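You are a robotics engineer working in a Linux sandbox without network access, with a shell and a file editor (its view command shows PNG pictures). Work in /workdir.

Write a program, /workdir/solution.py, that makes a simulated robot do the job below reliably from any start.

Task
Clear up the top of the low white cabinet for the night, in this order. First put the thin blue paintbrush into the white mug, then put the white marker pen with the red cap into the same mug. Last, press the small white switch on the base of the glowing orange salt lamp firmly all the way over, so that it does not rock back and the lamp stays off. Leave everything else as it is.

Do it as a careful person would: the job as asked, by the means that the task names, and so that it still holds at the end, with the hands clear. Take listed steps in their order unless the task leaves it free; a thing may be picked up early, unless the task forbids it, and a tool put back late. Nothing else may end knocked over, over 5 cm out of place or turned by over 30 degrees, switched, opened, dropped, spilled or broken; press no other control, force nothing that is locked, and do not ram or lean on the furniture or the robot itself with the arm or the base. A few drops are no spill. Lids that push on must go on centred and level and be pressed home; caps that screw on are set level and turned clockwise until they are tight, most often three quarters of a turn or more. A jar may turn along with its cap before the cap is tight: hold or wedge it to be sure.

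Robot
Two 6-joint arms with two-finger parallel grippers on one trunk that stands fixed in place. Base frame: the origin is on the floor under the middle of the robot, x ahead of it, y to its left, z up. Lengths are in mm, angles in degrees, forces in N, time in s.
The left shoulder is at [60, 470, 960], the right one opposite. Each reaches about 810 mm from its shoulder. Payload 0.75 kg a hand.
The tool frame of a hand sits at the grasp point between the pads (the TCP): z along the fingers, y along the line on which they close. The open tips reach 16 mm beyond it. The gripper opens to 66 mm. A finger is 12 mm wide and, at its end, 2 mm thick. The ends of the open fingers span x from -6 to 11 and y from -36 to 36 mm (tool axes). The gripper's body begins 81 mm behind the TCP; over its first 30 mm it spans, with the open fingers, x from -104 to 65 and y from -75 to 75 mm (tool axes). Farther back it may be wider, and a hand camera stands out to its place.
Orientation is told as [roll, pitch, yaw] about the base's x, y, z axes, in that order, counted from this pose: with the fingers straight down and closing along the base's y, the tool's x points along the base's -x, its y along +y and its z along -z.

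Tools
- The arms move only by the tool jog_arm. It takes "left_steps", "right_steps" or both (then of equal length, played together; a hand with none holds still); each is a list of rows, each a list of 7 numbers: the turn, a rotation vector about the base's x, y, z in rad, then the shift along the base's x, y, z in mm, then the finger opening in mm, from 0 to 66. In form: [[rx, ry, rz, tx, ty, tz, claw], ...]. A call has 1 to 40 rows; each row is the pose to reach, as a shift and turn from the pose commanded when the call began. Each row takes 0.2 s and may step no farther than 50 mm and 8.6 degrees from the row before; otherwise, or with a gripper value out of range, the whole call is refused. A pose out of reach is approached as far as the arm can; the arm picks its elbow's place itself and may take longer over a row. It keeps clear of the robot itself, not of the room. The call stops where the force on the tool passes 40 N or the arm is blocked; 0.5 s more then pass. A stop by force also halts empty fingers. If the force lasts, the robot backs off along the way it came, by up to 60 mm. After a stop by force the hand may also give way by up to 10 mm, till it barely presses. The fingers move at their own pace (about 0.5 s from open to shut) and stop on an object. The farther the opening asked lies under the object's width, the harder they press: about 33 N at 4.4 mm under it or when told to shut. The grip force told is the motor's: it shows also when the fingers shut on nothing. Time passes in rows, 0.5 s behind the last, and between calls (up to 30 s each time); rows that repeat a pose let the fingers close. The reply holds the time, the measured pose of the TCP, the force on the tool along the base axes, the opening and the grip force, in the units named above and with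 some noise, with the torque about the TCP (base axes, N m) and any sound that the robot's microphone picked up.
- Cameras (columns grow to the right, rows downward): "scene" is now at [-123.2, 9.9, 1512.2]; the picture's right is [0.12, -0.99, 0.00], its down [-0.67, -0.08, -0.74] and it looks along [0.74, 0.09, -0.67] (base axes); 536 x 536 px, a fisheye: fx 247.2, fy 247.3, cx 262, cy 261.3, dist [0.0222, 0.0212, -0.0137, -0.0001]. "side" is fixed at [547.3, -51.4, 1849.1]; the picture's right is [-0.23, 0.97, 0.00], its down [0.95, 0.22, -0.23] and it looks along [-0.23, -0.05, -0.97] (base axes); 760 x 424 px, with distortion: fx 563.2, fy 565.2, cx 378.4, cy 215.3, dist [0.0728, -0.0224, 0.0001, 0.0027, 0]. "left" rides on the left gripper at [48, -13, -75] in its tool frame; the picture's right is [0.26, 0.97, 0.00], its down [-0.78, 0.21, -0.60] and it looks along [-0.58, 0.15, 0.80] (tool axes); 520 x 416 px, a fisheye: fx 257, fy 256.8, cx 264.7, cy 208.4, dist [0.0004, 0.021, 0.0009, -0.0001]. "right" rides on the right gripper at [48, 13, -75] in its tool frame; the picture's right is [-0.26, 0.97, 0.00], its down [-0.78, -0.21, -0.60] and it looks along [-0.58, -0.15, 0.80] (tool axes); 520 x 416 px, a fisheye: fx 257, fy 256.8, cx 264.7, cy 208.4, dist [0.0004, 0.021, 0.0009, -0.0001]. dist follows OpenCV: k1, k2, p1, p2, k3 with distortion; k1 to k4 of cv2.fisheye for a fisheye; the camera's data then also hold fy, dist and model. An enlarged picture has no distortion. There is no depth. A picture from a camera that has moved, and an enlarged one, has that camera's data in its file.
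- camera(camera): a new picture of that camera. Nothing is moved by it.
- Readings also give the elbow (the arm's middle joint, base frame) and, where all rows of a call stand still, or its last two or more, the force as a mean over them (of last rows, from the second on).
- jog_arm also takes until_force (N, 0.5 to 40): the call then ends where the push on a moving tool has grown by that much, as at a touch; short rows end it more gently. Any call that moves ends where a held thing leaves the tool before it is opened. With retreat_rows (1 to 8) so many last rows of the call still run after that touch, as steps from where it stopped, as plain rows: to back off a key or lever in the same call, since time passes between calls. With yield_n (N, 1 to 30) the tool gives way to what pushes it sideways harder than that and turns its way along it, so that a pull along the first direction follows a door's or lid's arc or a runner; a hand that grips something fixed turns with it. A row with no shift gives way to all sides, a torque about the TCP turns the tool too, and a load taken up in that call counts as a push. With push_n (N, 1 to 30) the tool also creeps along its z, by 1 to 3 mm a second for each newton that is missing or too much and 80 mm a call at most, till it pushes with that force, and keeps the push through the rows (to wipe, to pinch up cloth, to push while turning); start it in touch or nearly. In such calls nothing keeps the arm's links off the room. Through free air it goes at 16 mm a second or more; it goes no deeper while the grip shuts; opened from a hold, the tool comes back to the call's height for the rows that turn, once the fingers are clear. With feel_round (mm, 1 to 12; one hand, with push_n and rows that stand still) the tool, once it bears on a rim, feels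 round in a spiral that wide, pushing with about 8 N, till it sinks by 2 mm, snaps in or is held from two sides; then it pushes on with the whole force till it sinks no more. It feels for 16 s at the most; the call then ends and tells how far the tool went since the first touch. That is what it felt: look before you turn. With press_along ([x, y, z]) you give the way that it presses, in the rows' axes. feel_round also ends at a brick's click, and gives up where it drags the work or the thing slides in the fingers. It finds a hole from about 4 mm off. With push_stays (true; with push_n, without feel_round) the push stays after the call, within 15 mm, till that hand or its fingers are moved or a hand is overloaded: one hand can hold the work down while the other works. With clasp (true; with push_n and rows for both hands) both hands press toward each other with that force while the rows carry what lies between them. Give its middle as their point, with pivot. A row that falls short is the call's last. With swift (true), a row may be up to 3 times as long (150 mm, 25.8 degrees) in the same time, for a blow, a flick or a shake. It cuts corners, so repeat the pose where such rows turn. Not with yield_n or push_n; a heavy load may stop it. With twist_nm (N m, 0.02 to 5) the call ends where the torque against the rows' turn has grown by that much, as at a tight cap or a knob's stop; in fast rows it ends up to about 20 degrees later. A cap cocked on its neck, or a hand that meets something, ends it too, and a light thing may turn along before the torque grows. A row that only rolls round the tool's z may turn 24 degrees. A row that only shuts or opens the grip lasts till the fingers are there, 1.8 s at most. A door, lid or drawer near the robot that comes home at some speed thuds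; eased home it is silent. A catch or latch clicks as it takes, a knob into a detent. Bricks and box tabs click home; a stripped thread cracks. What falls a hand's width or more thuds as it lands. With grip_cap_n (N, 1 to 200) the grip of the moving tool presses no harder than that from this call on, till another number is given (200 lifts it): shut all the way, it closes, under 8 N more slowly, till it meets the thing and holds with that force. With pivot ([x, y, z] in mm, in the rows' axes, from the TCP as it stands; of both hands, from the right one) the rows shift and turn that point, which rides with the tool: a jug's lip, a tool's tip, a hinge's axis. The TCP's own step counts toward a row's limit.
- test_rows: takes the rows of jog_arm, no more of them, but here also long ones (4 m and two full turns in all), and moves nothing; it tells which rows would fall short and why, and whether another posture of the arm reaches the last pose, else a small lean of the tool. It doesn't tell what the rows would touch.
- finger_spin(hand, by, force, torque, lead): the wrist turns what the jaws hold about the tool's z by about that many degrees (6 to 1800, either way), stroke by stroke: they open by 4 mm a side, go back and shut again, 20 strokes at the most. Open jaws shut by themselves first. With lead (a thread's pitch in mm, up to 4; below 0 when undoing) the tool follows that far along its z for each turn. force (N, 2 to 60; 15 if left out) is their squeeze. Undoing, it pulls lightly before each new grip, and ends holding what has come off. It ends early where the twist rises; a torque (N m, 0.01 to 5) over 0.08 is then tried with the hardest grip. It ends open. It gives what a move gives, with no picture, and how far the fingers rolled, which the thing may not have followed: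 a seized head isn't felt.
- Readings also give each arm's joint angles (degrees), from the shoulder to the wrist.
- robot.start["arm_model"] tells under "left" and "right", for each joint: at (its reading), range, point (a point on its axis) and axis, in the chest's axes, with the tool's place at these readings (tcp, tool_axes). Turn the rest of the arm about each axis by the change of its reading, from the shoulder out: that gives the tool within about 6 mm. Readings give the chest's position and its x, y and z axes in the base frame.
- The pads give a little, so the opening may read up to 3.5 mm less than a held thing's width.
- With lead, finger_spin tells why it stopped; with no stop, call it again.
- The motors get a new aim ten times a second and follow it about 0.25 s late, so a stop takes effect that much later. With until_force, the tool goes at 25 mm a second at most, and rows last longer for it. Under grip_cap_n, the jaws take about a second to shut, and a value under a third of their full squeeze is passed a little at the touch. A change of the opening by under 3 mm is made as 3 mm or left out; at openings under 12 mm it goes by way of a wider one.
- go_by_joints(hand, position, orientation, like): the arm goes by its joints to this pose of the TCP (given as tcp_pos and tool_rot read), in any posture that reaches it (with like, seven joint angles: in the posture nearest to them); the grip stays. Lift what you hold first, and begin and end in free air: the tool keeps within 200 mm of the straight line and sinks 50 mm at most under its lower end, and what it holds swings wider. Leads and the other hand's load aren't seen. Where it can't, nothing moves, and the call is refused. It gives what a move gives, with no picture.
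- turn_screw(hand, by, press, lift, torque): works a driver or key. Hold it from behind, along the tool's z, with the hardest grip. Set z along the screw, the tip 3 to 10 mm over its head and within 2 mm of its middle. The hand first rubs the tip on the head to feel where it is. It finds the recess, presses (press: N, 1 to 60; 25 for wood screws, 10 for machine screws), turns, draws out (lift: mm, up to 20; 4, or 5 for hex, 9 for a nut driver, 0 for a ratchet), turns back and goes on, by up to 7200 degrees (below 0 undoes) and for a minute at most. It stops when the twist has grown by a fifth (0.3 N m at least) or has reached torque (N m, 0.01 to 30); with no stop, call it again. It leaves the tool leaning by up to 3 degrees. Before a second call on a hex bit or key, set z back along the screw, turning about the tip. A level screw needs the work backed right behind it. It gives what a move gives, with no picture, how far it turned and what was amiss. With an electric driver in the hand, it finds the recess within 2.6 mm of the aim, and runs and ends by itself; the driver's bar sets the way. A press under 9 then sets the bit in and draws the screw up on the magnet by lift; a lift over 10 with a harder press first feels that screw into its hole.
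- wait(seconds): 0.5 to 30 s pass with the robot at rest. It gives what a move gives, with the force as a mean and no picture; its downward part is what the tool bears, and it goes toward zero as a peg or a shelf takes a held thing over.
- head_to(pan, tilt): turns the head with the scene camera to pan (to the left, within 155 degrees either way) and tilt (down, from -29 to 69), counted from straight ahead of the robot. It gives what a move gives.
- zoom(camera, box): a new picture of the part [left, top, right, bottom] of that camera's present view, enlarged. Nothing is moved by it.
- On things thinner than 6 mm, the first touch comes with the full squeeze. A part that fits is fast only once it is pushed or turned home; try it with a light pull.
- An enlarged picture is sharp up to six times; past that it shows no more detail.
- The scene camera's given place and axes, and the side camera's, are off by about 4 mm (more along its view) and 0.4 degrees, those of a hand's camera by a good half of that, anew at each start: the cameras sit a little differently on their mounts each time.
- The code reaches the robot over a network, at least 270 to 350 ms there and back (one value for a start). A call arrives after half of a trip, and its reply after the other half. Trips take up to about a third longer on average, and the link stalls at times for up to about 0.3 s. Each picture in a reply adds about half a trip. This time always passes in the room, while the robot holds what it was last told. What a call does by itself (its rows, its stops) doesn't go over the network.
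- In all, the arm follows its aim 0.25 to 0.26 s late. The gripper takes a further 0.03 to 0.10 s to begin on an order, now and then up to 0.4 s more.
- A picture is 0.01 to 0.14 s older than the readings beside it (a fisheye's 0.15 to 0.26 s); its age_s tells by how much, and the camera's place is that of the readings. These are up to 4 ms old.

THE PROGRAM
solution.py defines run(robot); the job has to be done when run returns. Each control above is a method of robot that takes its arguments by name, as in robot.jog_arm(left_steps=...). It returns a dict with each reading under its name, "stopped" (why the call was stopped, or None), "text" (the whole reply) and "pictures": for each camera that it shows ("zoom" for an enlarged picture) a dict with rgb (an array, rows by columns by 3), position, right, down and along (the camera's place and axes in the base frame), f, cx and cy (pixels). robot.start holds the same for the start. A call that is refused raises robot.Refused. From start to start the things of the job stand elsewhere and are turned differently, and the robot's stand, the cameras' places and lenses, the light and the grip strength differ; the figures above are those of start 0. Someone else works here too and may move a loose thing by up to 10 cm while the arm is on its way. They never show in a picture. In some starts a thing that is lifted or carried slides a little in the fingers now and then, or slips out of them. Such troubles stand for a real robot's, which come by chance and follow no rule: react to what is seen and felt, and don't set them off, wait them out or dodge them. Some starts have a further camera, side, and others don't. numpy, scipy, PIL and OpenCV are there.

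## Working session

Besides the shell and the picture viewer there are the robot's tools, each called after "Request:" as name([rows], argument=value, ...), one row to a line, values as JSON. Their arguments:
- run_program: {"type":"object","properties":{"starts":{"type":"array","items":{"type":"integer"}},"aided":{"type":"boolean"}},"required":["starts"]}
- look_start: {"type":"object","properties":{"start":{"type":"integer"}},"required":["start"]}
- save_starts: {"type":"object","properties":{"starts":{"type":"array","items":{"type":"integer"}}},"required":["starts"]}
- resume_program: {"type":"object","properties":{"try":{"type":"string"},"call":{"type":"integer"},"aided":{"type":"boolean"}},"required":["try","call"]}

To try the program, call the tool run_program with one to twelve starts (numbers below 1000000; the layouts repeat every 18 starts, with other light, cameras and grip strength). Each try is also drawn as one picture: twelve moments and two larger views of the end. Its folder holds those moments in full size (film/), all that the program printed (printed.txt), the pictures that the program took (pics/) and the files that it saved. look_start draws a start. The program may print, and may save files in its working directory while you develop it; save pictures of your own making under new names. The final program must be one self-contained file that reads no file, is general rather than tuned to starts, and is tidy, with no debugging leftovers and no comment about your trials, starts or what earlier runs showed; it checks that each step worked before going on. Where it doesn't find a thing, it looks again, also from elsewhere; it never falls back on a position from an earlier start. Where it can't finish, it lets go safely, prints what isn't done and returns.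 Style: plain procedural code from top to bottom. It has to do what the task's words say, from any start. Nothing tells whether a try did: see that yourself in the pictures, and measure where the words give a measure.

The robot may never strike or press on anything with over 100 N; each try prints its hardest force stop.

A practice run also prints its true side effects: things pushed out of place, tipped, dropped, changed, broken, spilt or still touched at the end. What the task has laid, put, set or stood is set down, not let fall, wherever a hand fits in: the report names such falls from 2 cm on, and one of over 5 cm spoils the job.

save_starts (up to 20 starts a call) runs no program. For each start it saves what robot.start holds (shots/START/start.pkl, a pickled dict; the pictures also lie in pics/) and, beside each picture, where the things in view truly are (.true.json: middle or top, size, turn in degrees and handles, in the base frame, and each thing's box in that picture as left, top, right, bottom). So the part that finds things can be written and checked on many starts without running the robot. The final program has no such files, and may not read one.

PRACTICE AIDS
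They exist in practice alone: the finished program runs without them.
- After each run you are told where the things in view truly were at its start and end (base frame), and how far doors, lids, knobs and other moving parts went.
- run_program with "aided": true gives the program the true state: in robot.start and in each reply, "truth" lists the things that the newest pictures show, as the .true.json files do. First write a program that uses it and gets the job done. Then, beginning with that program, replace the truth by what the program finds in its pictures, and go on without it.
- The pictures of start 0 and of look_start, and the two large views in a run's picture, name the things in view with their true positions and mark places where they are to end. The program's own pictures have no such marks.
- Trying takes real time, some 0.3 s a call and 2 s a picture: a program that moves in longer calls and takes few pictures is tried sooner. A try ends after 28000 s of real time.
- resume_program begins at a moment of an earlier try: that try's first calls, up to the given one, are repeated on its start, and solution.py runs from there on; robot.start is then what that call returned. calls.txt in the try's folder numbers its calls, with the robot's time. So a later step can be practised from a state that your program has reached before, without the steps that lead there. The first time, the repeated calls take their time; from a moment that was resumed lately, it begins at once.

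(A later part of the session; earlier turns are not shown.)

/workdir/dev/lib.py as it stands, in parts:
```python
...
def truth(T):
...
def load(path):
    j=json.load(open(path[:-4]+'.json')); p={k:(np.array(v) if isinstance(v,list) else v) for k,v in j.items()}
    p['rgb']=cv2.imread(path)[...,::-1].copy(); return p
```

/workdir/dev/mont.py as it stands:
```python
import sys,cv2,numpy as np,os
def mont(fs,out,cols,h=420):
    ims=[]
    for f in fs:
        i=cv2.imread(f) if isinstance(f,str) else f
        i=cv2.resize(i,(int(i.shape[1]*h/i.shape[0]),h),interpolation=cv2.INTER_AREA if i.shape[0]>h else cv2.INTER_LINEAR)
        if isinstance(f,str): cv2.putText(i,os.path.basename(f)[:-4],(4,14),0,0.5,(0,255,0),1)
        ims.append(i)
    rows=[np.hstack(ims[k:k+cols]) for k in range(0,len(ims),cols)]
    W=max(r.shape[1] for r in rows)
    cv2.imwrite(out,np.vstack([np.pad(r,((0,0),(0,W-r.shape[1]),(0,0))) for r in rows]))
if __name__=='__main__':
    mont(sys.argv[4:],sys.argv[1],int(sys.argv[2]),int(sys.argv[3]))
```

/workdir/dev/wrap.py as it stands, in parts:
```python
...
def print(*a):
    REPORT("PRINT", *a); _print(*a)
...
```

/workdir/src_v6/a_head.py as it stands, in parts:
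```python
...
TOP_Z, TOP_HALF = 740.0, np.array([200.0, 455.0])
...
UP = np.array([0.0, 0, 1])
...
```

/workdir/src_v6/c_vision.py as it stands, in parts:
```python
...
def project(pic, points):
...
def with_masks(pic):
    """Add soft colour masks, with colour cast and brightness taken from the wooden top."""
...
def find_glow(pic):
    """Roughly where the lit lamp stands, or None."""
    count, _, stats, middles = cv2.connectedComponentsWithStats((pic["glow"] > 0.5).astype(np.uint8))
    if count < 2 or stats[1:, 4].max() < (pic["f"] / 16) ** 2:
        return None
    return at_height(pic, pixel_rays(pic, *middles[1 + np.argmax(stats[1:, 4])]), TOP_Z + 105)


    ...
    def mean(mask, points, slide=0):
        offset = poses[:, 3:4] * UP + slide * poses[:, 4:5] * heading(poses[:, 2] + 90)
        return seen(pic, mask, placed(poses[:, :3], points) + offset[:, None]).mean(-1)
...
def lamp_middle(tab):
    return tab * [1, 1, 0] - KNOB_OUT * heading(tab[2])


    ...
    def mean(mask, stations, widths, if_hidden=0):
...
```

```bash
cd /workdir; cmp solution.py final_v6.py && echo same; ls runs/042_start226 runs/042_start226/pics; cat runs/042_start226/printed.txt; cat src/c_vision.py
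```

```text
same
runs/042_start226:
calls.txt
film
film.png
pics
printed.txt
solution.py

runs/042_start226/pics:
000_left.json
000_left.png
000_right.json
000_right.png
000_scene.json
000_scene.png
000_side.json
000_side.png
005_scene.json
005_scene.png
007_scene.json
007_scene.png
009_scene.json
009_scene.png
011_scene.json
011_scene.png
013_scene.json
013_scene.png
015_scene.json
015_scene.png
017_scene.json
017_scene.png
019_scene.json
019_scene.png
021_scene.json
021_scene.png
023_scene.json
023_scene.png
025_scene.json
025_scene.png
027_scene.json
027_scene.png
029_scene.json
029_scene.png
031_scene.json
031_scene.png
033_scene.json
033_scene.png
035_scene.json
035_scene.png
037_scene.json
037_scene.png
039_scene.json
039_scene.png
041_scene.json
041_scene.png
043_scene.json
043_scene.png
045_scene.json
045_scene.png
047_scene.json
047_scene.png
049_scene.json
049_scene.png
051_scene.json
051_scene.png
Trying again: the cabinet with the lit lamp is not to be seen.
Trying again: the cabinet with the lit lamp is not to be seen.
Trying again: the cabinet with the lit lamp is not to be seen.
Trying again: the cabinet with the lit lamp is not to be seen.
Trying again: the cabinet with the lit lamp is not to be seen.
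Trying again: the cabinet with the lit lamp is not to be seen.
Trying again: the cabinet with the lit lamp is not to be seen.
Giving up: the cabinet with the lit lamp is not to be seen.
Not done: put the paintbrush into the mug.
Not done: put the marker into the mug.
Not done: switch the lamp off.
# ---------------------------------------------------------------- pictures

def camera_axes(pic):
    return np.column_stack([pic["right"], pic["down"], pic["along"]])


def fisheye_radius(pic, angle):
    return angle * (1 + sum(k * angle ** (2 * n + 2) for n, k in enumerate(pic["dist"])))


def project(pic, points):
    x, y, z = np.moveaxis((points - pic["position"]) @ camera_axes(pic), -1, 0)
    if pic.get("model") == "fisheye":
        radius = np.hypot(x, y) + 1e-9
        scale = fisheye_radius(pic, np.minimum(np.arctan2(radius, z), 1.3)) / radius
    else:
        scale = 1 / np.maximum(z, 1e-3)
    return np.stack([pic["cx"] + pic["f"] * scale * x, pic["cy"] + pic.get("fy", pic["f"]) * scale * y], -1)


def pixel_rays(pic, columns, rows):
    x, y = (columns - pic["cx"]) / pic["f"], (rows - pic["cy"]) / pic.get("fy", pic["f"])
    z = 1.0
    if pic.get("model") == "fisheye":
        radius, angles = np.hypot(x, y) + 1e-9, np.linspace(0, 1.3, 100)
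        z = radius / np.tan(np.interp(radius, fisheye_radius(pic, angles), angles))
    return xyz(x, y, z) @ camera_axes(pic).T


def at_height(pic, rays, z):
    return pic["position"] + rays * ((z - pic["position"][2]) / np.minimum(rays[..., 2:], -1e-3))


def seen(pic, mask, points):
    """The mask's value where each point lies in the picture, and 0 outside it."""
    pixels = project(pic, points).astype(np.float32)
    flat = pixels.reshape(-1, pixels.shape[-2], 2)
    return cv2.remap(mask, flat, None, cv2.INTER_LINEAR).reshape(points.shape[:-1])


def with_masks(pic):
    """Add soft colour masks, with colour cast and brightness taken from the wooden top."""
    red, green, blue = cv2.split(cv2.GaussianBlur(pic["rgb"].astype(np.float32), (0, 0), 0.8) + 6)
    rg, gb, light = np.log(red / green), np.log(green / blue), np.log((red + green + blue) / 3)
    wood = (abs(rg - 0.15) < 0.2) & (abs(gb - rg / 2 - 0.145) < 0.08) & (light > 4.2) & (red < 250)
    if wood.mean() > 0.03:
        rg -= np.median(rg[wood]) - 0.15
        gb -= np.median(gb[wood]) - 0.22
        light -= np.median(light[wood])
    else:
        light -= np.float32(np.percentile(light, 75))
    lit = ramp(light, -0.95, -0.6)
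    masks = {"light": light,
             "blue": ramp(gb, -0.06, -0.18) * ramp(rg, 0.35, 0.25) * ramp(light, -1.7, -1.3),
             "red": ramp(rg - gb, 0.3, 0.5) * ramp(light, -1.5, -1.1),
             "pale": ramp(abs(rg) + abs(gb), 0.27, 0.15) * lit,
             "grey": ramp(abs(rg) + abs(gb), 0.4, 0.15),
             "wood": ramp(rg + gb, 0.2, 0.3) * ramp(gb, 0.08, 0.14) * ramp(rg, 0.0, 0.06) * ramp(rg, 0.33, 0.27) * lit,
             "glow": ramp(rg + gb, 0.38, 0.46) * ramp(rg, 0.14, 0.2) * ramp(light, 0.26, 0.36)}
    masks["brown"] = ramp(rg, 0.2, 0.3) * ramp(light, -0.15, -0.35) * (1 - masks["red"])
    masks["dark"] = (1 - lit) * (1 - np.maximum(masks["blue"], masks["red"]))
    for name in ("blue", "red", "pale"):
        masks[name + " match"] = 2 * masks[name] + masks["dark"] - 1
    return {**pic, **masks}


def without_plate(pic):
    """The picture with the robot's base plate blacked out, since in bright light it passes for a pale thing."""
    rows, columns = np.indices(pic["rgb"].shape[:2])
    spots = at_height(pic, pixel_rays(pic, columns, rows), PLATE_MIDDLE[2] + PLATE_HALF[2])
    return {**pic, "rgb": pic["rgb"] * (abs(spots - PLATE_MIDDLE) > PLATE_HALF + 4)[..., :2].any(-1, keepdims=True)}


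def stitched(pics):
    """One picture made of enlarged ones that were taken from the same place."""
    first = pics[0]
    rays = np.vstack([pixel_rays(pic, *grid([0, pic["rgb"].shape[1]], [0, pic["rgb"].shape[0]])) for pic in pics])
    corners = project(first, first["position"] + 1000 * rays)
    low, size = corners.min(0), np.ptp(corners, axis=0).astype(int)
    rgb = np.zeros((size[1], size[0], 3), np.uint8)
    whole = {**first, "cx": first["cx"] - low[0], "cy": first["cy"] - low[1], "rgb": rgb}
    points = whole["position"] + 1000 * pixel_rays(whole, *np.meshgrid(np.arange(size[0]), np.arange(size[1])))
    for pic in pics:
        inside = seen(pic, np.ones(pic["rgb"].shape[:2], np.float32), points) > 0.999
        rgb[inside] = cv2.remap(pic["rgb"], project(pic, points).astype(np.float32), None, cv2.INTER_LINEAR)[inside]
    return whole


# ---------------------------------------------------------------- finding things

def find_glow(pic):
    """Roughly where the lit lamp stands, or None."""
    count, _, stats, middles = cv2.connectedComponentsWithStats((pic["glow"] > 0.5).astype(np.uint8))
    if count < 2 or stats[1:, 4].max() < (pic["f"] / 16) ** 2:
        return None
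    return at_height(pic, pixel_rays(pic, *middles[1 + np.argmax(stats[1:, 4])]), TOP_Z + 105)


def find_top(pic, guesses):
    """The cabinet top's pose (x, y, yaw), with its x axis toward the wall."""
    def outline(margin):
        x, y = TOP_HALF + margin
        steps = np.linspace(-1, 1, 25)
        return np.vstack([xyz(x, y * steps, TOP_Z), xyz(-x, y * steps, TOP_Z - 20),
                          xyz(x * steps, y, TOP_Z), xyz(x * steps, -y, TOP_Z)])
    inner = np.vstack([outline(-margin) for margin in (4, 12, 40, 100)])
    outer = np.vstack([outline(margin) for margin in (4, 12, 30)])

    def score(poses):
        within, without = (seen(pic, pic["wood"], placed(poses, points)).mean(-1) for points in (inner, outer))
        return within - 0.7 * without
    top, fit = maximise(score, guesses, [8, 8, 1.5])
    if heading(top[2])[:2] @ top[:2] < 0:
        top[2] += 180
    return top if fit > 0.35 else None


def edge_room(top, points):
    """How far inside the cabinet top's outline each point lies."""
    return (TOP_HALF - abs((points - top * [1, 1, 0]) @ turn_z(top[2]))[..., :2]).min(-1)


def top_cells(top, step):
    x, y = grid(*[np.arange(25 - half, half - 24, step) for half in TOP_HALF])
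    return placed(top, xyz(x, y, TOP_Z))


def switch_score(pic, poses):
    """Fit of the lamp's base, the tab on it and the knob.

    A pose holds the tab's x, y and outward yaw, how much too high it seems, and the knob's offset on the tab.
    """
    def mean(mask, points, slide=0):
        offset = poses[:, 3:4] * UP + slide * poses[:, 4:5] * heading(poses[:, 2] + 90)
        return seen(pic, mask, placed(poses[:, :3], points) + offset[:, None]).mean(-1)
    x, y = grid([-6.5, -3, 0, 3, 6.5], [-4.5, -2, 2, 4.5])
    knob = np.vstack([xyz(x, y, TAB_Z + 8), xyz(8, y[:4], TAB_Z + 1.5)])
    beside = np.vstack([xyz(x, 8 * np.sign(y), TAB_Z + 8), xyz(-10.5, y, TAB_Z + 8), xyz(10.5, y, TAB_Z)])
    tab = xyz(13, *grid([-13, -6, 0, 6, 13], [TOP_Z + 4, TOP_Z + 11, TOP_Z + 17]))
    around = np.vstack([xyz(17, np.linspace(-15, 15, 7), TOP_Z), xyz(*grid([6, 12], [-19, -17, 17, 19]), TOP_Z)])
    arc = heading(np.array([-65, -55, -45, -35, -25, 25, 35, 45, 55, 65]))
    base, beyond = (xyz(-KNOB_OUT, 0, TOP_Z + z) + arc * radius for z, radius in ((5, LAMP_BASE), (0, LAMP_BASE + 5)))
    return (0.5 * (mean(pic["grey"], knob, 1) - mean(pic["grey"], beside, 1))
            + 0.25 * (mean(pic["brown"], tab) - mean(pic["brown"], around))
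            + 0.25 * (mean(pic["brown"], base) - mean(pic["brown"], beyond))
            - 0.01 * (poses[:, 3] / 6) ** 2 - 0.05 * np.maximum(abs(poses[:, 4]) - KNOB_TRAVEL / 2, 0))


def find_switch(pic, lamp, outward, slack=0.0):
    """The switch's pose on the lamp that stands about there, or None.  Slack allows for a hand camera's doubtful height."""
    guesses = cloud([*lamp[:2], outward, 0, 0], [15, 15, 5, 5 * slack, 4], 12000)
    guesses[:, :2] += KNOB_OUT * heading(guesses[:, 2])[:, :2]
    pose, fit = maximise(lambda poses: switch_score(pic, poses), guesses, [1.5, 1.5, 2, slack, 1.5], 35)
    REPORT("switch", pose, round(fit, 2))
    return pose if fit > 0.45 else None


def find_mug(pic, places):
    """The middle of the mug's rim, or None: a bright ring, which the rods may partly hide, over a pale body."""
    ring = heading(np.arange(0, 360, 10))
    body = np.vstack([ring[::3] * 30 + z * UP for z in (TOP_Z + 8, TOP_Z + 50, MUG_RIM)])

    def score(spots):
        spots = xyz(*spots.T, 0)[:, None]
        inner, rim, outer = (seen(pic, pic["light"], spots + ring * r + MUG_RIM * UP) for r in (32, 37, 42))
        ridge = np.clip(np.minimum(rim - inner, rim - outer) / 0.08, -0.25, 1).mean(-1)
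        return 0.7 * ridge + 0.3 * seen(pic, pic["pale"] + pic["dark"] / 2, spots + body).mean(-1)
    places = places * [1, 1, 0]
    pale = np.concatenate([seen(pic, pic["pale"], part[:, None] + body).mean(-1) for part in np.array_split(places, 10)])
    if not (pale > 0.4).any():
        return None
    spot, fit = maximise(score, places[pale > 0.4, :2], [2, 2])
    REPORT("mug fit", round(fit, 2))
    return xyz(*spot, MUG_RIM) if fit > 0.55 else None


def find_handle(pic, mug):
    """Spots round the mug where its handle may be, as far as the picture can tell."""
    ways = heading(np.arange(0, 360, 20))
    out, z = np.array([[50, 58, 66, 71, 68, 60, 50], [823, 822, 814, 797, 778, 767, 762]])
    hidden = seen(pic, 1 - pic["wood"], mug * [1, 1, 0] + ways[:, None] * out[:, None] + z[:, None] * UP).mean(-1)
    return mug + 62 * ways[hidden > 0.75]


def lamp_middle(tab):
    return tab * [1, 1, 0] - KNOB_OUT * heading(tab[2])


def find_tall_things(pic, top, mug, tab):
    """Spots where something tall, other than the mug and the lamp, may stand and hide the wood."""
    cells = top_cells(top, 10)
    hidden = np.clip(1 - pic["wood"] - pic["dark"] - pic["glow"] - pic["brown"], 0, 1)
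    column = heading(np.arange(0, 360, 60)) * 18 + np.arange(10, 170, 25)[:, None, None] * UP
    cells = cells[seen(pic, hidden, cells[:, None, None] + column).mean(-1).min(-1) > 0.6]
    for place in (mug, lamp_middle(tab)):
        cells = cells[np.linalg.norm((cells - place)[:, :2], axis=1) > 105]
    spots = []
    while len(cells):
        spots.append(cells[np.argmin(np.linalg.norm(cells - pic["position"], axis=1))])
        cells = cells[np.linalg.norm(cells - spots[-1], axis=1) > 35]
    return np.reshape(spots, (-1, 3))


def behind_mug(pic, mug, points):
    """Whether the mug's wall hides each point."""
    entry, last = (at_height(pic, points - pic["position"], MUG_RIM) - mug)[..., :2], (points - mug)[..., :2]
    share = np.clip((entry * (entry - last)).sum(-1) / (((entry - last) ** 2).sum(-1) + 1e-9), 0, 1)
    nearest = np.linalg.norm(entry + share[..., None] * (last - entry), axis=-1)
    farthest = np.maximum(np.linalg.norm(entry, axis=-1), np.linalg.norm(last, axis=-1))
    return (points[..., 2] < MUG_RIM) & (nearest < MUG_OUTER) & (farthest > MUG_INNER)


def rod_score(pic, kind, rods, mug=None, span=(0, np.inf)):
    """Fit of each rod (middle and axis, six numbers) to the picture: 1 at best, 0 where it is out of sight.

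    Only the span counts, which is measured from the tail.  What the mug hides must not show, and what is in or
    just over the mug may be hidden by the other rod.
    """
    rod, middle, axis = RODS[kind], rods[:, None, :3], unit(rods[:, None, 3:])
    across = unit(np.cross(axis, middle - pic["position"]))
    colour, total, weight = pic[rod["colour"]], 0.0, 0.0

    def mean(mask, stations, widths, if_hidden=0):
        station, width = grid(stations, widths)
        offset = width * np.interp(station, *rod["shape"]) + np.sign(width) * (abs(width) > 1)
        points = middle + (station - rod["length"] / 2)[:, None] * axis + offset[:, None] * across
        values = seen(pic, mask, points)
        if mug is not None:
            values = np.where(np.linalg.norm(points - mug, axis=-1) < 60, np.maximum(values, 0), values)
            values = np.where(behind_mug(pic, mug, points), if_hidden * np.maximum(values, 0), values)
        return values.mean(-1)
    for start, end, name in rod["parts"]:
        first, last = max(start, span[0]), min(end, span[1])
        if first >= last:
            continue
        stations = np.linspace(first, last, int(last - first) // 8 + 2)
        if name == "pale":
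            total = total + 6 * (mean(pic["pale match"], stations, [-0.6, 0, 0.6]) - mean(colour, stations, [0]))
            weight += 6
        else:
            match = mean(pic[name + " match"], stations, [-0.6, 0, 0.6], -1) - mean(colour, stations, [-1.3, 1.3])
            ends = [station for station, cut in ((start - 5, first > start), (end + 5, last < end)) if not cut]
            total = total + (len(stations) + 3) * match - 3 * mean(colour, ends, [0])
            weight += len(stations) + 3
    return total / weight


def find_lying(pic, kind, top, mug, slack=0.0, expected=None):
    """The rod as it lies on the top, and the fit.  Slack allows for a hand camera's doubtful height and tilt."""
    rod = RODS[kind]
    level = TOP_Z + rod["radius"]
    rows, columns = np.nonzero(pic[rod["colour"]] > 0.6)
    points = at_height(pic, pixel_rays(pic, columns, rows), level)
    points = points[edge_room(top, points) > -40]
    if len(points) < 20:
        return None, 0.0
    first, second = points[RNG.integers(len(points), size=(2, 4000))]
    axes = unit(second - first + cloud(np.zeros(3), [0.1, 0.1, 0], len(first)))
    guesses = np.hstack([first + axes * RNG.uniform(-0.5, 0.5, (len(first), 1)) * rod["length"], axes])

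    def score(rods):
        doubt = ((rods[:, 2] - level) / 4) ** 2 + (unit(rods[:, 3:])[:, 2] / 0.06) ** 2
        return rod_score(pic, kind, rods, mug) - 0.02 * doubt + np.minimum(edge_room(top, rods[:, :3]) + 20, 0) / 50
    jitter = [2, 2, 2 * slack, 0.02, 0.02, 0.02 * slack]
    best, fit = maximise(score, guesses, jitter, 30)
    if expected is not None:
        near, near_fit = maximise(score, cloud(expected, [10, 10, 2, 0.06, 0.06, 0.02], 2000), jitter, 30)
        best, fit = (near, near_fit) if near_fit > fit - 0.08 else (best, fit)
    return np.append(best[:3], unit(best[3:])), fit


def find_standing(pic, kind, mug):
    """The rod as it stands in the mug, where it most likely leans from wall to wall, and the fit."""
    room = MUG_INNER - RODS[kind]["radius"]

    def rods_from(spots, end):
        spots = spots.reshape(-1, 2, 2)
        spots = spots * np.minimum(1, (room + 4) / np.linalg.norm(spots, axis=-1, keepdims=True))
        foot = xyz(*(mug[:2] + spots[:, 0]).T, MUG_FLOOR)
        rising = unit(xyz(*(mug[:2] + spots[:, 1]).T, MUG_RIM) - foot)
        return np.hstack([foot + rising * RODS[kind]["length"] / 2, -end * rising])

    def score(rods):
        slant = np.hypot(rods[:, 3], rods[:, 4]) / abs(rods[:, 5]) * (MUG_RIM - MUG_FLOOR) / (2 * room)
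        return rod_score(pic, kind, rods, mug) + RODS[kind]["top-heavy"] * (np.minimum(slant, 1) - 1)
    fits = []
    for end in (-1, 1):
        spots, fit = maximise(lambda s: score(rods_from(s, end)), cloud(np.zeros(4), room, 3000), 2)
        fits.append((rods_from(spots, end)[0], fit))
    return max(fits, key=lambda pair: pair[1])


def find_held(pic, kind, hold, end, place, axes):
    """The line of sight to the held rod's lower tip, the hold as the rod has turned in the fingers, and the fit."""
    length, pads = RODS[kind]["length"], TIP_Z * UP
    span = (0, SEEN_LENGTH) if end < 0 else (length - SEEN_LENGTH, length)

    def holds_from(errors):
        pivot = turn_y(7 * errors[:, 0])
        return np.hstack([pads + turned(pivot, hold[:3] - pads), turned(pivot, hold[3:])])

    def rods_from(errors):
        tilt = Rotation.from_rotvec(np.radians(3 * errors[:, 4:])).as_matrix()
        return carried(holds_from(errors), place + 10 * errors[:, 1:4], tilt @ axes)

    def score(errors):
        doubt = 2 * np.log1p(errors[:, 0] ** 2 / 2) + (errors[:, 1:] ** 2).sum(-1)
        return rod_score(pic, kind, rods_from(errors), span=span) - 0.01 * doubt
    fits = [maximise(score, cloud(np.zeros(7), [spread] + 6 * [1.3], 8000), 0.15, 40) for spread in (1, 1.5, 2.5, 4)]
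    errors, fit = max(fits, key=lambda pair: pair[1])
    REPORT("    held errors", errors * [7, 10, 10, 10, 3, 3, 3], MARK("held", pic, rod_points(kind, rods_from(errors[None])[0], 10), rod_points(kind, carried(hold, place, axes), 10)))
    return lower_tip(kind, rods_from(errors[None])[0], end) - pic["position"], holds_from(errors[None])[0], fit


def place_on_sight(pic, sight, expected):
    """The likeliest place on a line of sight: what shows higher up than expected is partly higher, partly farther off."""
    farther = (at_height(pic, sight, expected[2]) - expected) @ unit(sight * [1, 1, 0])
    return at_height(pic, sight, expected[2] + np.clip(0.35 * farther + 3, -12, 15))


def shows_before_mug(pic, kind, mug):
    """Whether the rod's colour shows in front of the mug's wall, where a rod that is inside is hidden."""
    rows, columns = np.nonzero(pic[RODS[kind]["colour"]] > 0.6)
    toward = unit((pic["position"] - mug) * [1, 1, 0])
    spots = at_height(pic, pixel_rays(pic, columns, rows), MUG_RIM) - mug
    near, across = spots @ toward, spots @ np.cross(UP, toward)
    return np.count_nonzero((np.hypot(near, across) > MUG_OUTER + 3) & (near > 15) & (near < 130) & (abs(across) < 60)) > 20
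```

```bash
cd /workdir; cat src/g_look.py; cat dev/t40.py; cat dev/lib.py
```

```text
# ---------------------------------------------------------------- looking

def camera_view(robot, camera):
    return with_masks(robot.camera(camera=camera)["pictures"][camera])


def view_past_fingers(robot, world, hand):
    """A picture of the hand camera with the fingers blacked out, since in the lamp's light they pass for wood."""
    pic = robot.camera(camera=hand)["pictures"][hand]
    rgb, (place, axes) = np.array(pic["rgb"]), pose_of(world, hand)
    x, y, back = grid([-1, 1], [0, 1], np.linspace(0, 1, 5))
    finger = xyz(x * (TIP_HALF_WIDTH + 22 * back), world["opening"][hand] / 2 + y * (2 + 20 * back), TIP_Z - 68 * back)
    for side in (-1, 1):
        outline = project(pic, place + (finger * [1, side, 1]) @ axes.T)
        cv2.fillConvexPoly(rgb, cv2.convexHull(outline.astype(np.int32)), (0, 0, 0))
    return with_masks({**pic, "rgb": rgb})


def scene_zoom(robot, world, points):
    """An enlarged picture of the head camera that takes in these points."""
    pixels, size = project(world["wide"], points), world["wide"]["rgb"].shape[0]
    width = int(min(np.ptp(pixels, axis=0).max(), size / 2))
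    left, top = np.clip((pixels.min(0) + pixels.max(0) - width) / 2, 0, size - 1 - width).astype(int).tolist()
    pic = robot.zoom(camera="scene", box=[left, top, left + width, top + width])["pictures"]["zoom"]
    return {**without_plate(pic), "position": pic["position"] + world["shift"]}


def turn_head(robot, world, pan):
    robot.head_to(pan=float(pan), tilt=HEAD_TILT)
    world["wide"] = camera_view(robot, "scene")


def find_cabinet(robot, world):
    """Look round for the lit lamp, and find the cabinet top under it."""
    for pan in (0, 40, -40):
        turn_head(robot, world, pan)
        lamp = find_glow(world["wide"])
        top = None if lamp is None else find_top(world["wide"], cloud(lamp * [1, 1, 0], [80, 150, 45], 5000))
        if top is not None:
            x, y, _ = lamp - world["wide"]["position"]
            world.update(top=top, lamp=lamp, pan=np.degrees(np.arctan2(y, x)))
            return
    raise Trouble("the cabinet with the lit lamp is not to be seen")


def find_fixtures(world, pic):
    """Note the top, the lamp, the mug and what else stands there.  Tells whether the picture shows them."""
    top, glow = find_top(pic, cloud(world["top"], [10, 10, 1.5], 400)), find_glow(pic)
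    if top is None:
        return False
    switch = find_switch(pic, world["lamp"] if glow is None else glow, top[2] + 180)
    mug = find_mug(pic, top_cells(top, 3))
    if switch is None or mug is None:
        return False
    world.setdefault("side", np.sign(switch[4]))
    world.update(view=pic, top=top, tab=switch[:3], knob=switch[4], lamp=lamp_middle(switch[:3]), mug=mug,
                 handle=find_handle(pic, mug), tall=find_tall_things(pic, top, mug, switch[:3]))
    world["done"]["switch"] = glow is None and -world["side"] * switch[4] > 0.35 * KNOB_TRAVEL
    return True


def find_rod(world, pic, kind, slack=0.0):
    """How sure the find is, the rod, and whether it stands in the mug.

    One that was put in is most likely still there, and the other may hide much of it, so a glimpse of it will do.
    """
    lying, lying_fit = find_lying(pic, kind, world["top"], world["mug"], slack)
    standing, standing_fit = find_standing(pic, kind, world["mug"])
    REPORT("survey", kind, "lying", lying, round(lying_fit, 2), "standing", standing, round(standing_fit, 2))
    if kind in world["put in"]:
        lying_fit -= 0.15
        needed = max(RODS[kind]["glimpse"], lying_fit - 0.1)
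    else:
        needed = max(0.35, lying_fit + 0.1)
    return (1.0, standing, True) if standing_fit > needed else (lying_fit, lying, False)


def find_mug_again(world, pic):
    cells = top_cells(world["top"], 3)
    return find_mug(pic, cells[np.linalg.norm((cells - world["mug"])[:, :2], axis=1) < 130])


def search_from_above(robot, world, kind):
    """Look with the hand cameras for a rod that the head camera doesn't show: the rod, and whether it is in the mug."""
    for spot in (world["mug"], *placed(world["top"], xyz(0, [-220, 220], MUG_RIM))):
        hand = nearest_hand(spot)
        x, y, _ = spot - shoulder(hand)
        axes = turn_z(np.degrees(np.arctan2(y, x))) @ turn_y((380 - np.hypot(x, y)) / 8) @ FINGERS_DOWN
        travel(robot, world, hand, spot - 280 * axes[:, 2], axes)
        pic = view_past_fingers(robot, world, hand)
        park(robot, world)
        mug = find_mug_again(world, pic)
        if mug is not None:
            pic["position"] = pic["position"] + world["mug"] - mug
        fit, rod, in_mug = find_rod(world, pic, kind, slack=1.0)
        REPORT("search", hand, rod, in_mug, round(fit, 2), MARK("search", pic, world["mug"] + 37 * heading(np.arange(0, 360, 30)), *([] if rod is None else [rod_points(kind, rod, 8)])))
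        if fit > 0.4:
            return rod if in_mug else laid_level(kind, rod, 0), in_mug
    raise Trouble(f"the {kind} is not to be seen")


def survey(robot, world):
    """Find everything on the top afresh, with the hands out of the way, and note which steps are done.

    Where a hand camera has just sighted a rod elsewhere than expected, the better of the two views counts.
    """
    park(robot, world)
    if "mug" not in world:
        find_cabinet(robot, world)
    thirds = [placed(world["top"], xyz(*grid([-220, 200], [y - 190, y + 190], [TOP_Z]))) for y in (-300, 0, 300)]
    for glance in (0, 15, -15):
        turn_head(robot, world, world["pan"] + glance)
        pic = with_masks(stitched([scene_zoom(robot, world, np.vstack([part, part[2:] + 130 * UP])) for part in thirds]))
        if find_fixtures(world, pic):
            break
    else:
        raise Trouble("the mug or the lamp's switch is not to be seen")
    world["rods"] = {}
    world["done"].update(dict.fromkeys(RODS, False))
    for kind in RODS:
        fit, rod, in_mug = find_rod(world, pic, kind)
        sighted_fit, sighted = world["sighted"].pop(kind, (0.0, None))
        if sighted_fit > fit:
            fit, rod, in_mug = sighted_fit, sighted, False
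        world["rods"][kind], world["done"][kind] = (rod, in_mug) if fit > 0.3 else search_from_above(robot, world, kind)
    REPORT(MARK("survey", pic, np.vstack([world["mug"]] + [rod_points(k, r, 8) for k, r in world["rods"].items()]), world["mug"] + 37 * heading(np.arange(0, 360, 30))))


def correct_scene(world, error):
    """The hand camera sees things that much off from where the head camera put them."""
    shift = world["shift"] + error * [1, 1, 0]
    change = shift * min(1, 25 / (np.linalg.norm(shift) + 1e-9)) - world["shift"]
    fixtures = [world[name] for name in ("shift", "top", "tab", "lamp", "mug", "handle", "tall")]
    for place in [*fixtures, *world["rods"].values()]:
        place[..., :2] += change[:2]


"""first survey offline under synthetic casts: PART runs..."""
import os; os.environ['OMP_NUM_THREADS']='1'; os.environ['OPENBLAS_NUM_THREADS']='1'
exec(open('/workdir/dev/lib.py').read())
cv2.setNumThreads(1)
part=int(sys.argv[1]); dirs=sorted(sum([glob.glob('/workdir/runs/%s*'%p) for p in sys.argv[3:]],[]))
def cast(p,c): return {**p,'rgb':np.clip(p['rgb']*np.exp([c,0,-c/2])/np.exp(c/6),0,255).astype(np.uint8)}
def area(p):
    n,_,st,_=cv2.connectedComponentsWithStats((p['glow']>0.5).astype(np.uint8)); a=sorted(st[1:,4],reverse=True)+[0,0]
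    return '%.1f/%.1f'%tuple(np.array(a[:2])/(p['f']/16)**2)
for d in dirs[part::2]:
  for c in eval(sys.argv[2]):
    n=int(d.split('start')[1]); T=truth(pickle.load(open('/workdir/data/survey%d.pkl'%(n%18),'rb'))[0])
    wide=with_masks(cast(load([f for f in sorted(glob.glob(d+'/pics/*_scene.png')) if '/000_' not in f][0]),c))
    lamp=find_glow(wide); top=None if lamp is None else find_top(wide,cloud(lamp*[1,1,0],[80,150,45],5000))
    line='%3d %2d c%+.2f wide %s '%(n,n%18,c,area(wide))
    if top is None: print(line,'NO TOP'); continue
    Z=sorted(glob.glob(d+'/pics/*_zoom.png'))[:3]
    pic=with_masks(stitched([without_plate(cast(load(f),c)) for f in Z]))
    w={'top':top,'lamp':lamp,'done':{},'put in':set(),'wide':pic,'rods':{}}
    line+='zoom %s '%area(pic); LOG.clear()
    if not find_fixtures(w,pic): print(line,'NO FIXTURES',LOG); continue
    line+='top %4.1f mug %4.1f (%.2f) tab %4.1f (%.2f) tall %d'%(np.linalg.norm((w['top']-T['top'])[:2]),np.linalg.norm(w['mug']-T['mug']),LOG[1][1],np.linalg.norm((w['tab']-T['tab'])[:2]),LOG[0][2],len(w['tall']))
    for k in RODS:
        fit,rod,inm=find_rod(w,pic,k); w['rods'][k]=rod
        line+=' | %s %.2f err %4.1f ang %4.1f%s'%(k[0],fit,np.linalg.norm((rod-T[k])[:2]),angle_between(rod[3:],T[k][3:]),' INMUG' if inm else '')
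    print(line,flush=True)
import sys,pickle,time,json,glob,os; sys.path.insert(0,'/workdir/dev')
from mont import mont
LOG=[]
def REPORT(*a): LOG.append(a)
def MARK(*a): return ""
for f in sorted(glob.glob('/workdir/src/[a-x]_*.py')): exec(compile(open(f).read(),f,'exec'))
np.set_printoptions(precision=1,suppress=True,linewidth=200)
def truth(T):
    o={}
    for k,n in (('brush','art brush'),('marker','marker pen')):
        o[k]=np.append(T[n]['centre'],heading(T[n]['yaw']))
    m=T['mug']; o['mug']=(np.array(m['centre'])-19*heading(m['yaw']))*[1,1,0]+835*UP; o['myaw']=m['yaw']
    sw=T['lamp switch']; ax=unit(np.array(sw['axis'])); yaw=np.degrees(np.arctan2(ax[1],ax[0]))-90
    t=np.array(sw['centre'])-5*ax; o['tab']=np.array([t[0],t[1],yaw+180])
    c=t+66*heading(yaw)-20*ax; o['top']=np.array([c[0],c[1],yaw])
    return o
def draw(pic,pts,col=(0,255,0),im=None):
    if im is None: im=np.ascontiguousarray(pic['rgb'][...,::-1])
    for u,v in project(pic,np.asarray(pts,float).reshape(-1,3)):
        if abs(u)<5000 and abs(v)<5000: cv2.circle(im,(int(round(u*4)),int(round(v*4))),6,col,-1,shift=2)
    return im
def rodpts(kind,r): return r[:3]+np.linspace(-.5,.5,6)[:,None]*RODS[kind]['length']*r[3:]
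_risk=risk; _maximise=maximise; TERMS=[]
def explain(on=True):
    """after each maximise, re-evaluate the best with the risk terms recorded"""
    global maximise
    def m(score,g,j,rounds=20):
        global risk
        p,v=_maximise(score,g,j,rounds); out=[]
        def r(margin):
            x=_risk(margin); f=sys._getframe(1); names=[]
            line=f.f_lineno
            while f.f_code.co_name!='score': names.append(f.f_code.co_name[:-5]); f=f.f_back
            if np.max(x)>0.08: out.append('%s:%d=%.2f'%(names[-1],line,np.max(x)))
            return x
        risk=r; score(p[None]); risk=_risk
        TERMS.append((-v,p,out)); return p,v
    maximise=m if on else _maximise
def load(path):
    j=json.load(open(path[:-4]+'.json')); p={k:(np.array(v) if isinstance(v,list) else v) for k,v in j.items()}
    p['rgb']=cv2.imread(path)[...,::-1].copy(); return p
```

```bash
cd /workdir; P=runs/042_start226/pics; python3 dev/mont.py /tmp/m.png 4 450 $P/000_scene.png $P/005_scene.png $P/007_scene.png $P/009_scene.png; cat > dev/t44.py <<'E'
exec(open('/workdir/dev/lib.py').read())
for f in sys.argv[1:]:
    p=load(f); red,green,blue=cv2.split(cv2.GaussianBlur(p["rgb"].astype(np.float32),(0,0),0.8)+6)
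    rg,gb,light=np.log(red/green),np.log(green/blue),np.log((red+green+blue)/3)
    wood=(abs(rg-0.15)<0.2)&(abs(gb-rg/2-0.145)<0.08)&(light>4.2)&(red<250)
    m=with_masks(p)
    print(f,wood.mean(),np.median(rg[wood]),np.median(gb[wood]),np.median(light[wood]),(m['glow']>.5).sum(),(p['f']/16)**2,find_glow(m))
    im=np.hstack([p['rgb'][...,::-1]]+[cv2.cvtColor((255*x).astype(np.uint8),cv2.COLOR_GRAY2BGR) for x in (wood.astype(float),m['wood'],m['glow'])])
    cv2.imwrite('/tmp/w.png',im)
E
python3 dev/t44.py $P/005_scene.png
```

```text
runs/042_start226/pics/005_scene.png 0.12148794274894185 0.1677623 0.22492905 4.847436 4 238.7025 None
```

View /tmp/m.png

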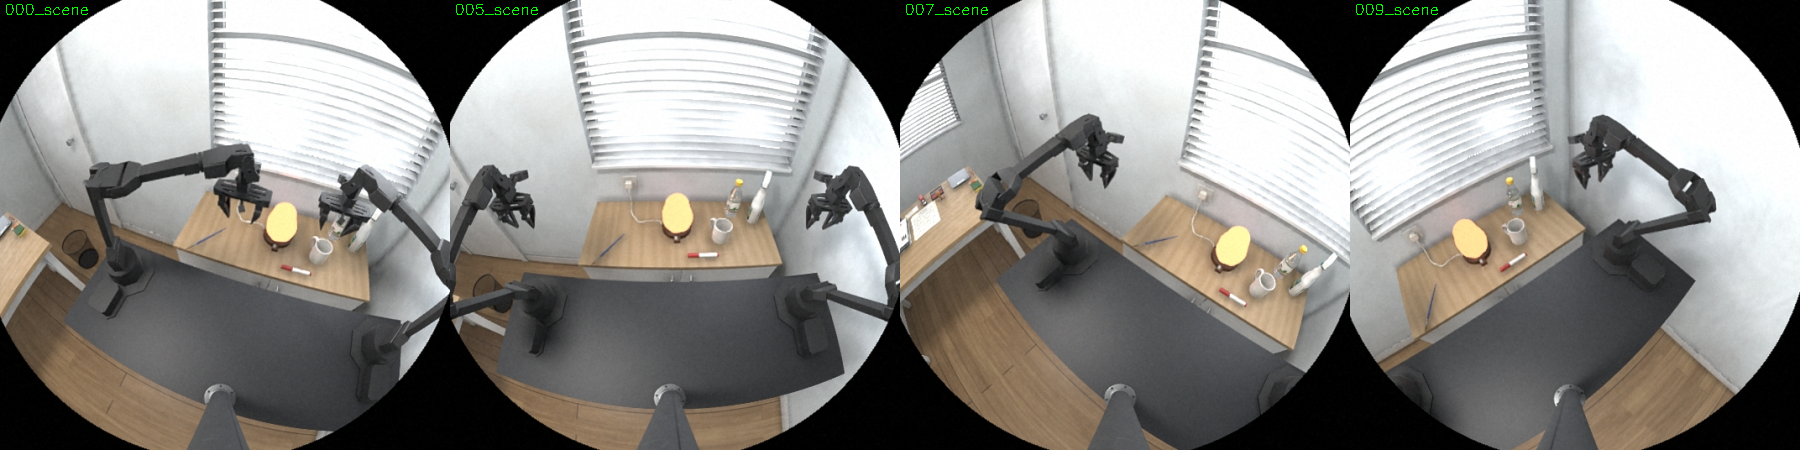

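View /tmp/w.png

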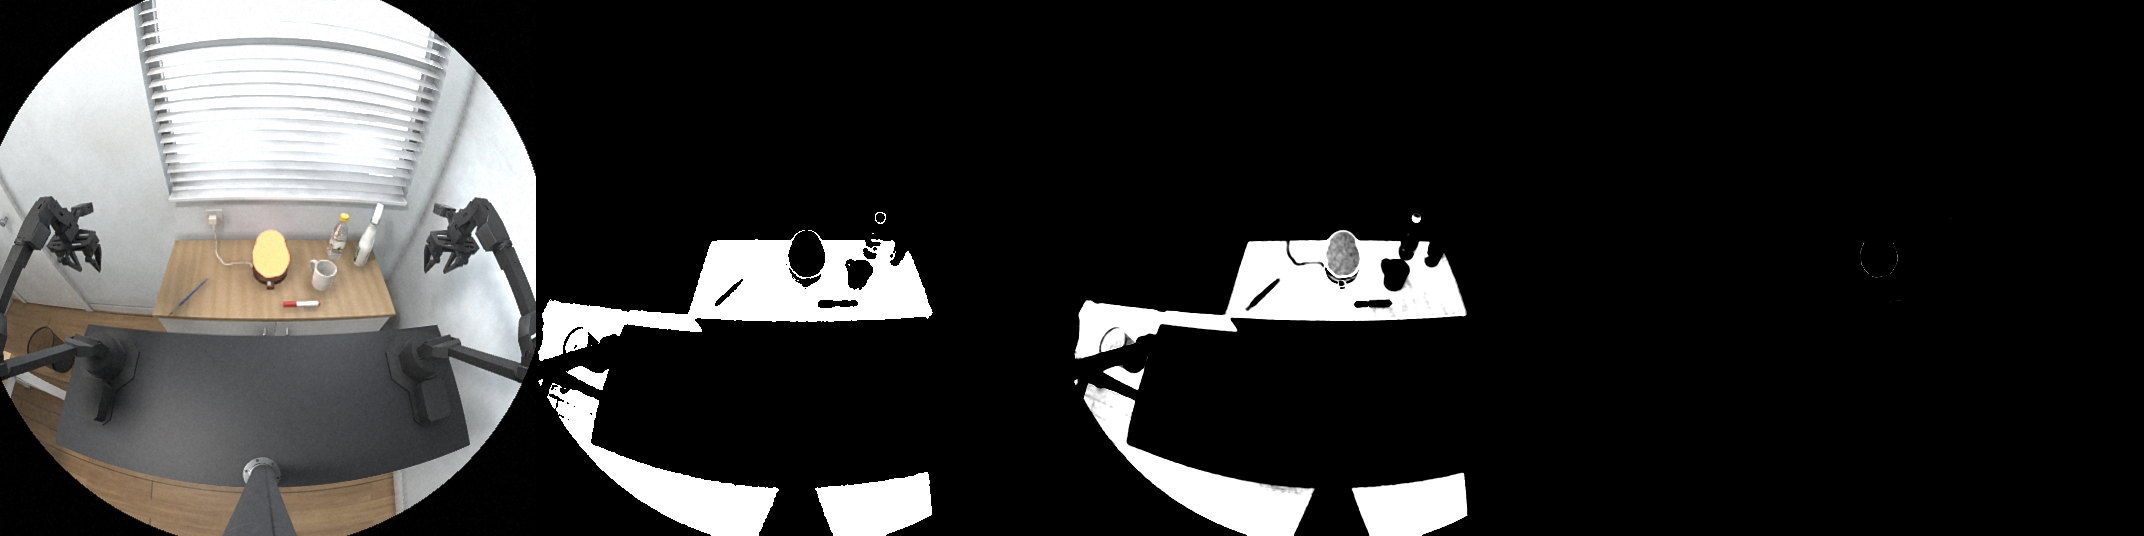

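```bash
cd /workdir; cat > dev/t45.py <<'E'
"""raw lamp colour in the first wide picture of all runs"""
exec(open('/workdir/dev/lib.py').read())
np.set_printoptions(precision=2)
seen_n=set(); rows=[]
for d in sorted(glob.glob('/workdir/runs/0*_start*'),reverse=True):
    n=int(d.split('start')[1].split('_')[0])
    if n in seen_n: continue
    F=[f for f in sorted(glob.glob(d+'/pics/*_scene.png')) if '/000_' not in f]
    if not F: continue
    seen_n.add(n)
    T=truth(pickle.load(open('/workdir/data/survey%d.pkl'%(n%18),'rb'))[0])
    p=load(F[0]); red,green,blue=cv2.split(cv2.GaussianBlur(p["rgb"].astype(np.float32),(0,0),0.8)+6)
    rg,gb,light=np.log(red/green),np.log(green/blue),np.log((red+green+blue)/3)
    wood=(abs(rg-0.15)<0.2)&(abs(gb-rg/2-0.145)<0.08)&(light>4.2)&(red<250)
    u,v=project(p,lamp_middle(T['tab'])+(TOP_Z+105)*UP).astype(int)
    s=np.s_[v-7:v+8,u-6:u+7]
    m=with_masks(p)
    cnt,_,st,_=cv2.connectedComponentsWithStats((m['glow']>0.5).astype(np.uint8))
    a=(st[1:,4].max() if cnt>1 else 0)/(p['f']/16)**2
    w=[np.median(x[wood]) for x in (rg,gb,light)]
    l=[np.median(x[s]) for x in (rg,gb,light)]
    rows.append([n,*[np.median(x[s])-6 for x in (red,green,blue)],*w,l[0]-w[0]+.15,l[1]-w[1]+.22,l[2]-w[2],a])
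rows=np.array(rows); rows=rows[np.argsort(rows[:,7])]
np.save('/tmp/lamp.npy',rows)
print('n R G B | wood rg gb light | lamp rg gb light | area')
for r in np.vstack([rows[:14],rows[-6:]]): print('%3d  %3d %3d %3d | %.2f %.2f %.2f | %.2f %.2f %.2f | %.1f'%tuple(r))
print(len(rows)); print(np.percentile(rows[:,1:],[0,2,50,98,100],axis=0))
E
python3 dev/t45.py
```

```text
n R G B | wood rg gb light | lamp rg gb light | area
226  254 241 162 | 0.17 0.22 4.85 | 0.03 0.38 0.57 | 0.0
122  254 203 138 | 0.15 0.20 4.71 | 0.21 0.39 0.62 | 5.3
 20  254 179 126 | 0.17 0.22 4.59 | 0.33 0.34 0.67 | 4.9
 22  254 168 107 | 0.21 0.25 4.52 | 0.34 0.40 0.68 | 5.1
109  254 162 101 | 0.21 0.28 4.50 | 0.37 0.39 0.69 | 4.9
152  254 167 117 | 0.18 0.24 4.48 | 0.37 0.32 0.75 | 4.8
 67  254 156  98 | 0.24 0.28 4.48 | 0.38 0.38 0.69 | 4.9
 60  254 164 106 | 0.19 0.23 4.53 | 0.38 0.41 0.67 | 5.7
106  251 155 104 | 0.23 0.28 4.45 | 0.39 0.31 0.73 | 4.8
 92  254 161 107 | 0.20 0.27 4.49 | 0.39 0.33 0.70 | 5.0
188  254 158  97 | 0.22 0.28 4.45 | 0.39 0.41 0.72 | 4.9
170  254 161 103 | 0.20 0.26 4.45 | 0.39 0.39 0.74 | 4.9
221  250 162 109 | 0.17 0.24 4.51 | 0.40 0.36 0.69 | 4.8
182  249 160 109 | 0.18 0.25 4.49 | 0.40 0.33 0.70 | 4.8
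103  219 138  88 | 0.12 0.22 4.41 | 0.48 0.43 0.63 | 5.0
168  238 142  89 | 0.17 0.22 4.43 | 0.48 0.44 0.67 | 5.7
169  229 139  92 | 0.15 0.18 4.40 | 0.48 0.43 0.67 | 5.4
216  236 142  93 | 0.16 0.19 4.42 | 0.48 0.43 0.67 | 5.5
189  249 138  83 | 0.24 0.27 4.38 | 0.48 0.43 0.72 | 5.5
107  229 142  90 | 0.12 0.20 4.40 | 0.49 0.45 0.68 | 5.5
211
[[192.16 115.28  75.75   0.03   0.16   4.34   0.03   0.31   0.51   0.  ]
 [206.72 125.48  81.16   0.09   0.18   4.36   0.37   0.34   0.57   4.76]
 [237.42 146.21  96.56   0.17   0.23   4.42   0.45   0.38   0.69   5.25]
 [254.74 168.26 117.32   0.23   0.28   4.54   0.48   0.43   0.76   5.82]
 [254.87 241.24 162.57   0.28   0.31   4.85   0.49   0.45   0.82   5.87]]
```

Request:
save_starts(starts=[1020,1021,1022,1023,1024,1025,1026,1027,1028,1029,1030,1031,1032,1033,1034,1035,1036,1037,1038,1039])

```text
shots/1020: start.pkl, pics/000_scene.true.json, pics/000_right.true.json, pics/000_left.true.json, pics/000_side.true.json
shots/1021: start.pkl, pics/000_scene.true.json, pics/000_right.true.json, pics/000_left.true.json, pics/000_side.true.json
shots/1022: start.pkl, pics/000_scene.true.json, pics/000_right.true.json, pics/000_left.true.json, pics/000_side.true.json
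shots/1023: start.pkl, pics/000_scene.true.json, pics/000_right.true.json, pics/000_left.true.json, pics/000_side.true.json
shots/1024: start.pkl, pics/000_scene.true.json, pics/000_right.true.json, pics/000_left.true.json, pics/000_side.true.json
shots/1025: start.pkl, pics/000_scene.true.json, pics/000_right.true.json, pics/000_left.true.json, pics/000_side.true.json
shots/1026: start.pkl, pics/000_scene.true.json, pics/000_right.true.json, pics/000_left.true.json, pics/000_side.true.json
shots/1027: start.pkl, pics/000_scene.true.json, pics/000_right.true.json, pics/000_left.true.json, pics/000_side.true.json
shots/1028: start.pkl, pics/000_scene.true.json, pics/000_right.true.json, pics/000_left.true.json, pics/000_side.true.json
shots/1029: start.pkl, pics/000_scene.true.json, pics/000_right.true.json, pics/000_left.true.json, pics/000_side.true.json
shots/1030: start.pkl, pics/000_scene.true.json, pics/000_right.true.json, pics/000_left.true.json, pics/000_side.true.json
shots/1031: start.pkl, pics/000_scene.true.json, pics/000_right.true.json, pics/000_left.true.json, pics/000_side.true.json
shots/1032: start.pkl, pics/000_scene.true.json, pics/000_right.true.json, pics/000_left.true.json, pics/000_side.true.json
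shots/1033: start.pkl, pics/000_scene.true.json, pics/000_right.true.json, pics/000_left.true.json, pics/000_side.true.json
shots/1034: start.pkl, pics/000_scene.true.json, pics/000_right.true.json, pics/000_left.true.json, pics/000_side.true.json
shots/1035: start.pkl, pics/000_scene.true.json, pics/000_right.true.json, pics/000_left.true.json, pics/000_side.true.json
shots/1036: start.pkl, pics/000_scene.true.json, pics/000_right.true.json, pics/000_left.true.json, pics/000_side.true.json
shots/1037: start.pkl, pics/000_scene.true.json, pics/000_right.true.json, pics/000_left.true.json, pics/000_side.true.json
shots/1038: start.pkl, pics/000_scene.true.json, pics/000_right.true.json, pics/000_left.true.json, pics/000_side.true.json
shots/1039: start.pkl, pics/000_scene.true.json, pics/000_right.true.json, pics/000_left.true.json, pics/000_side.true.json
```

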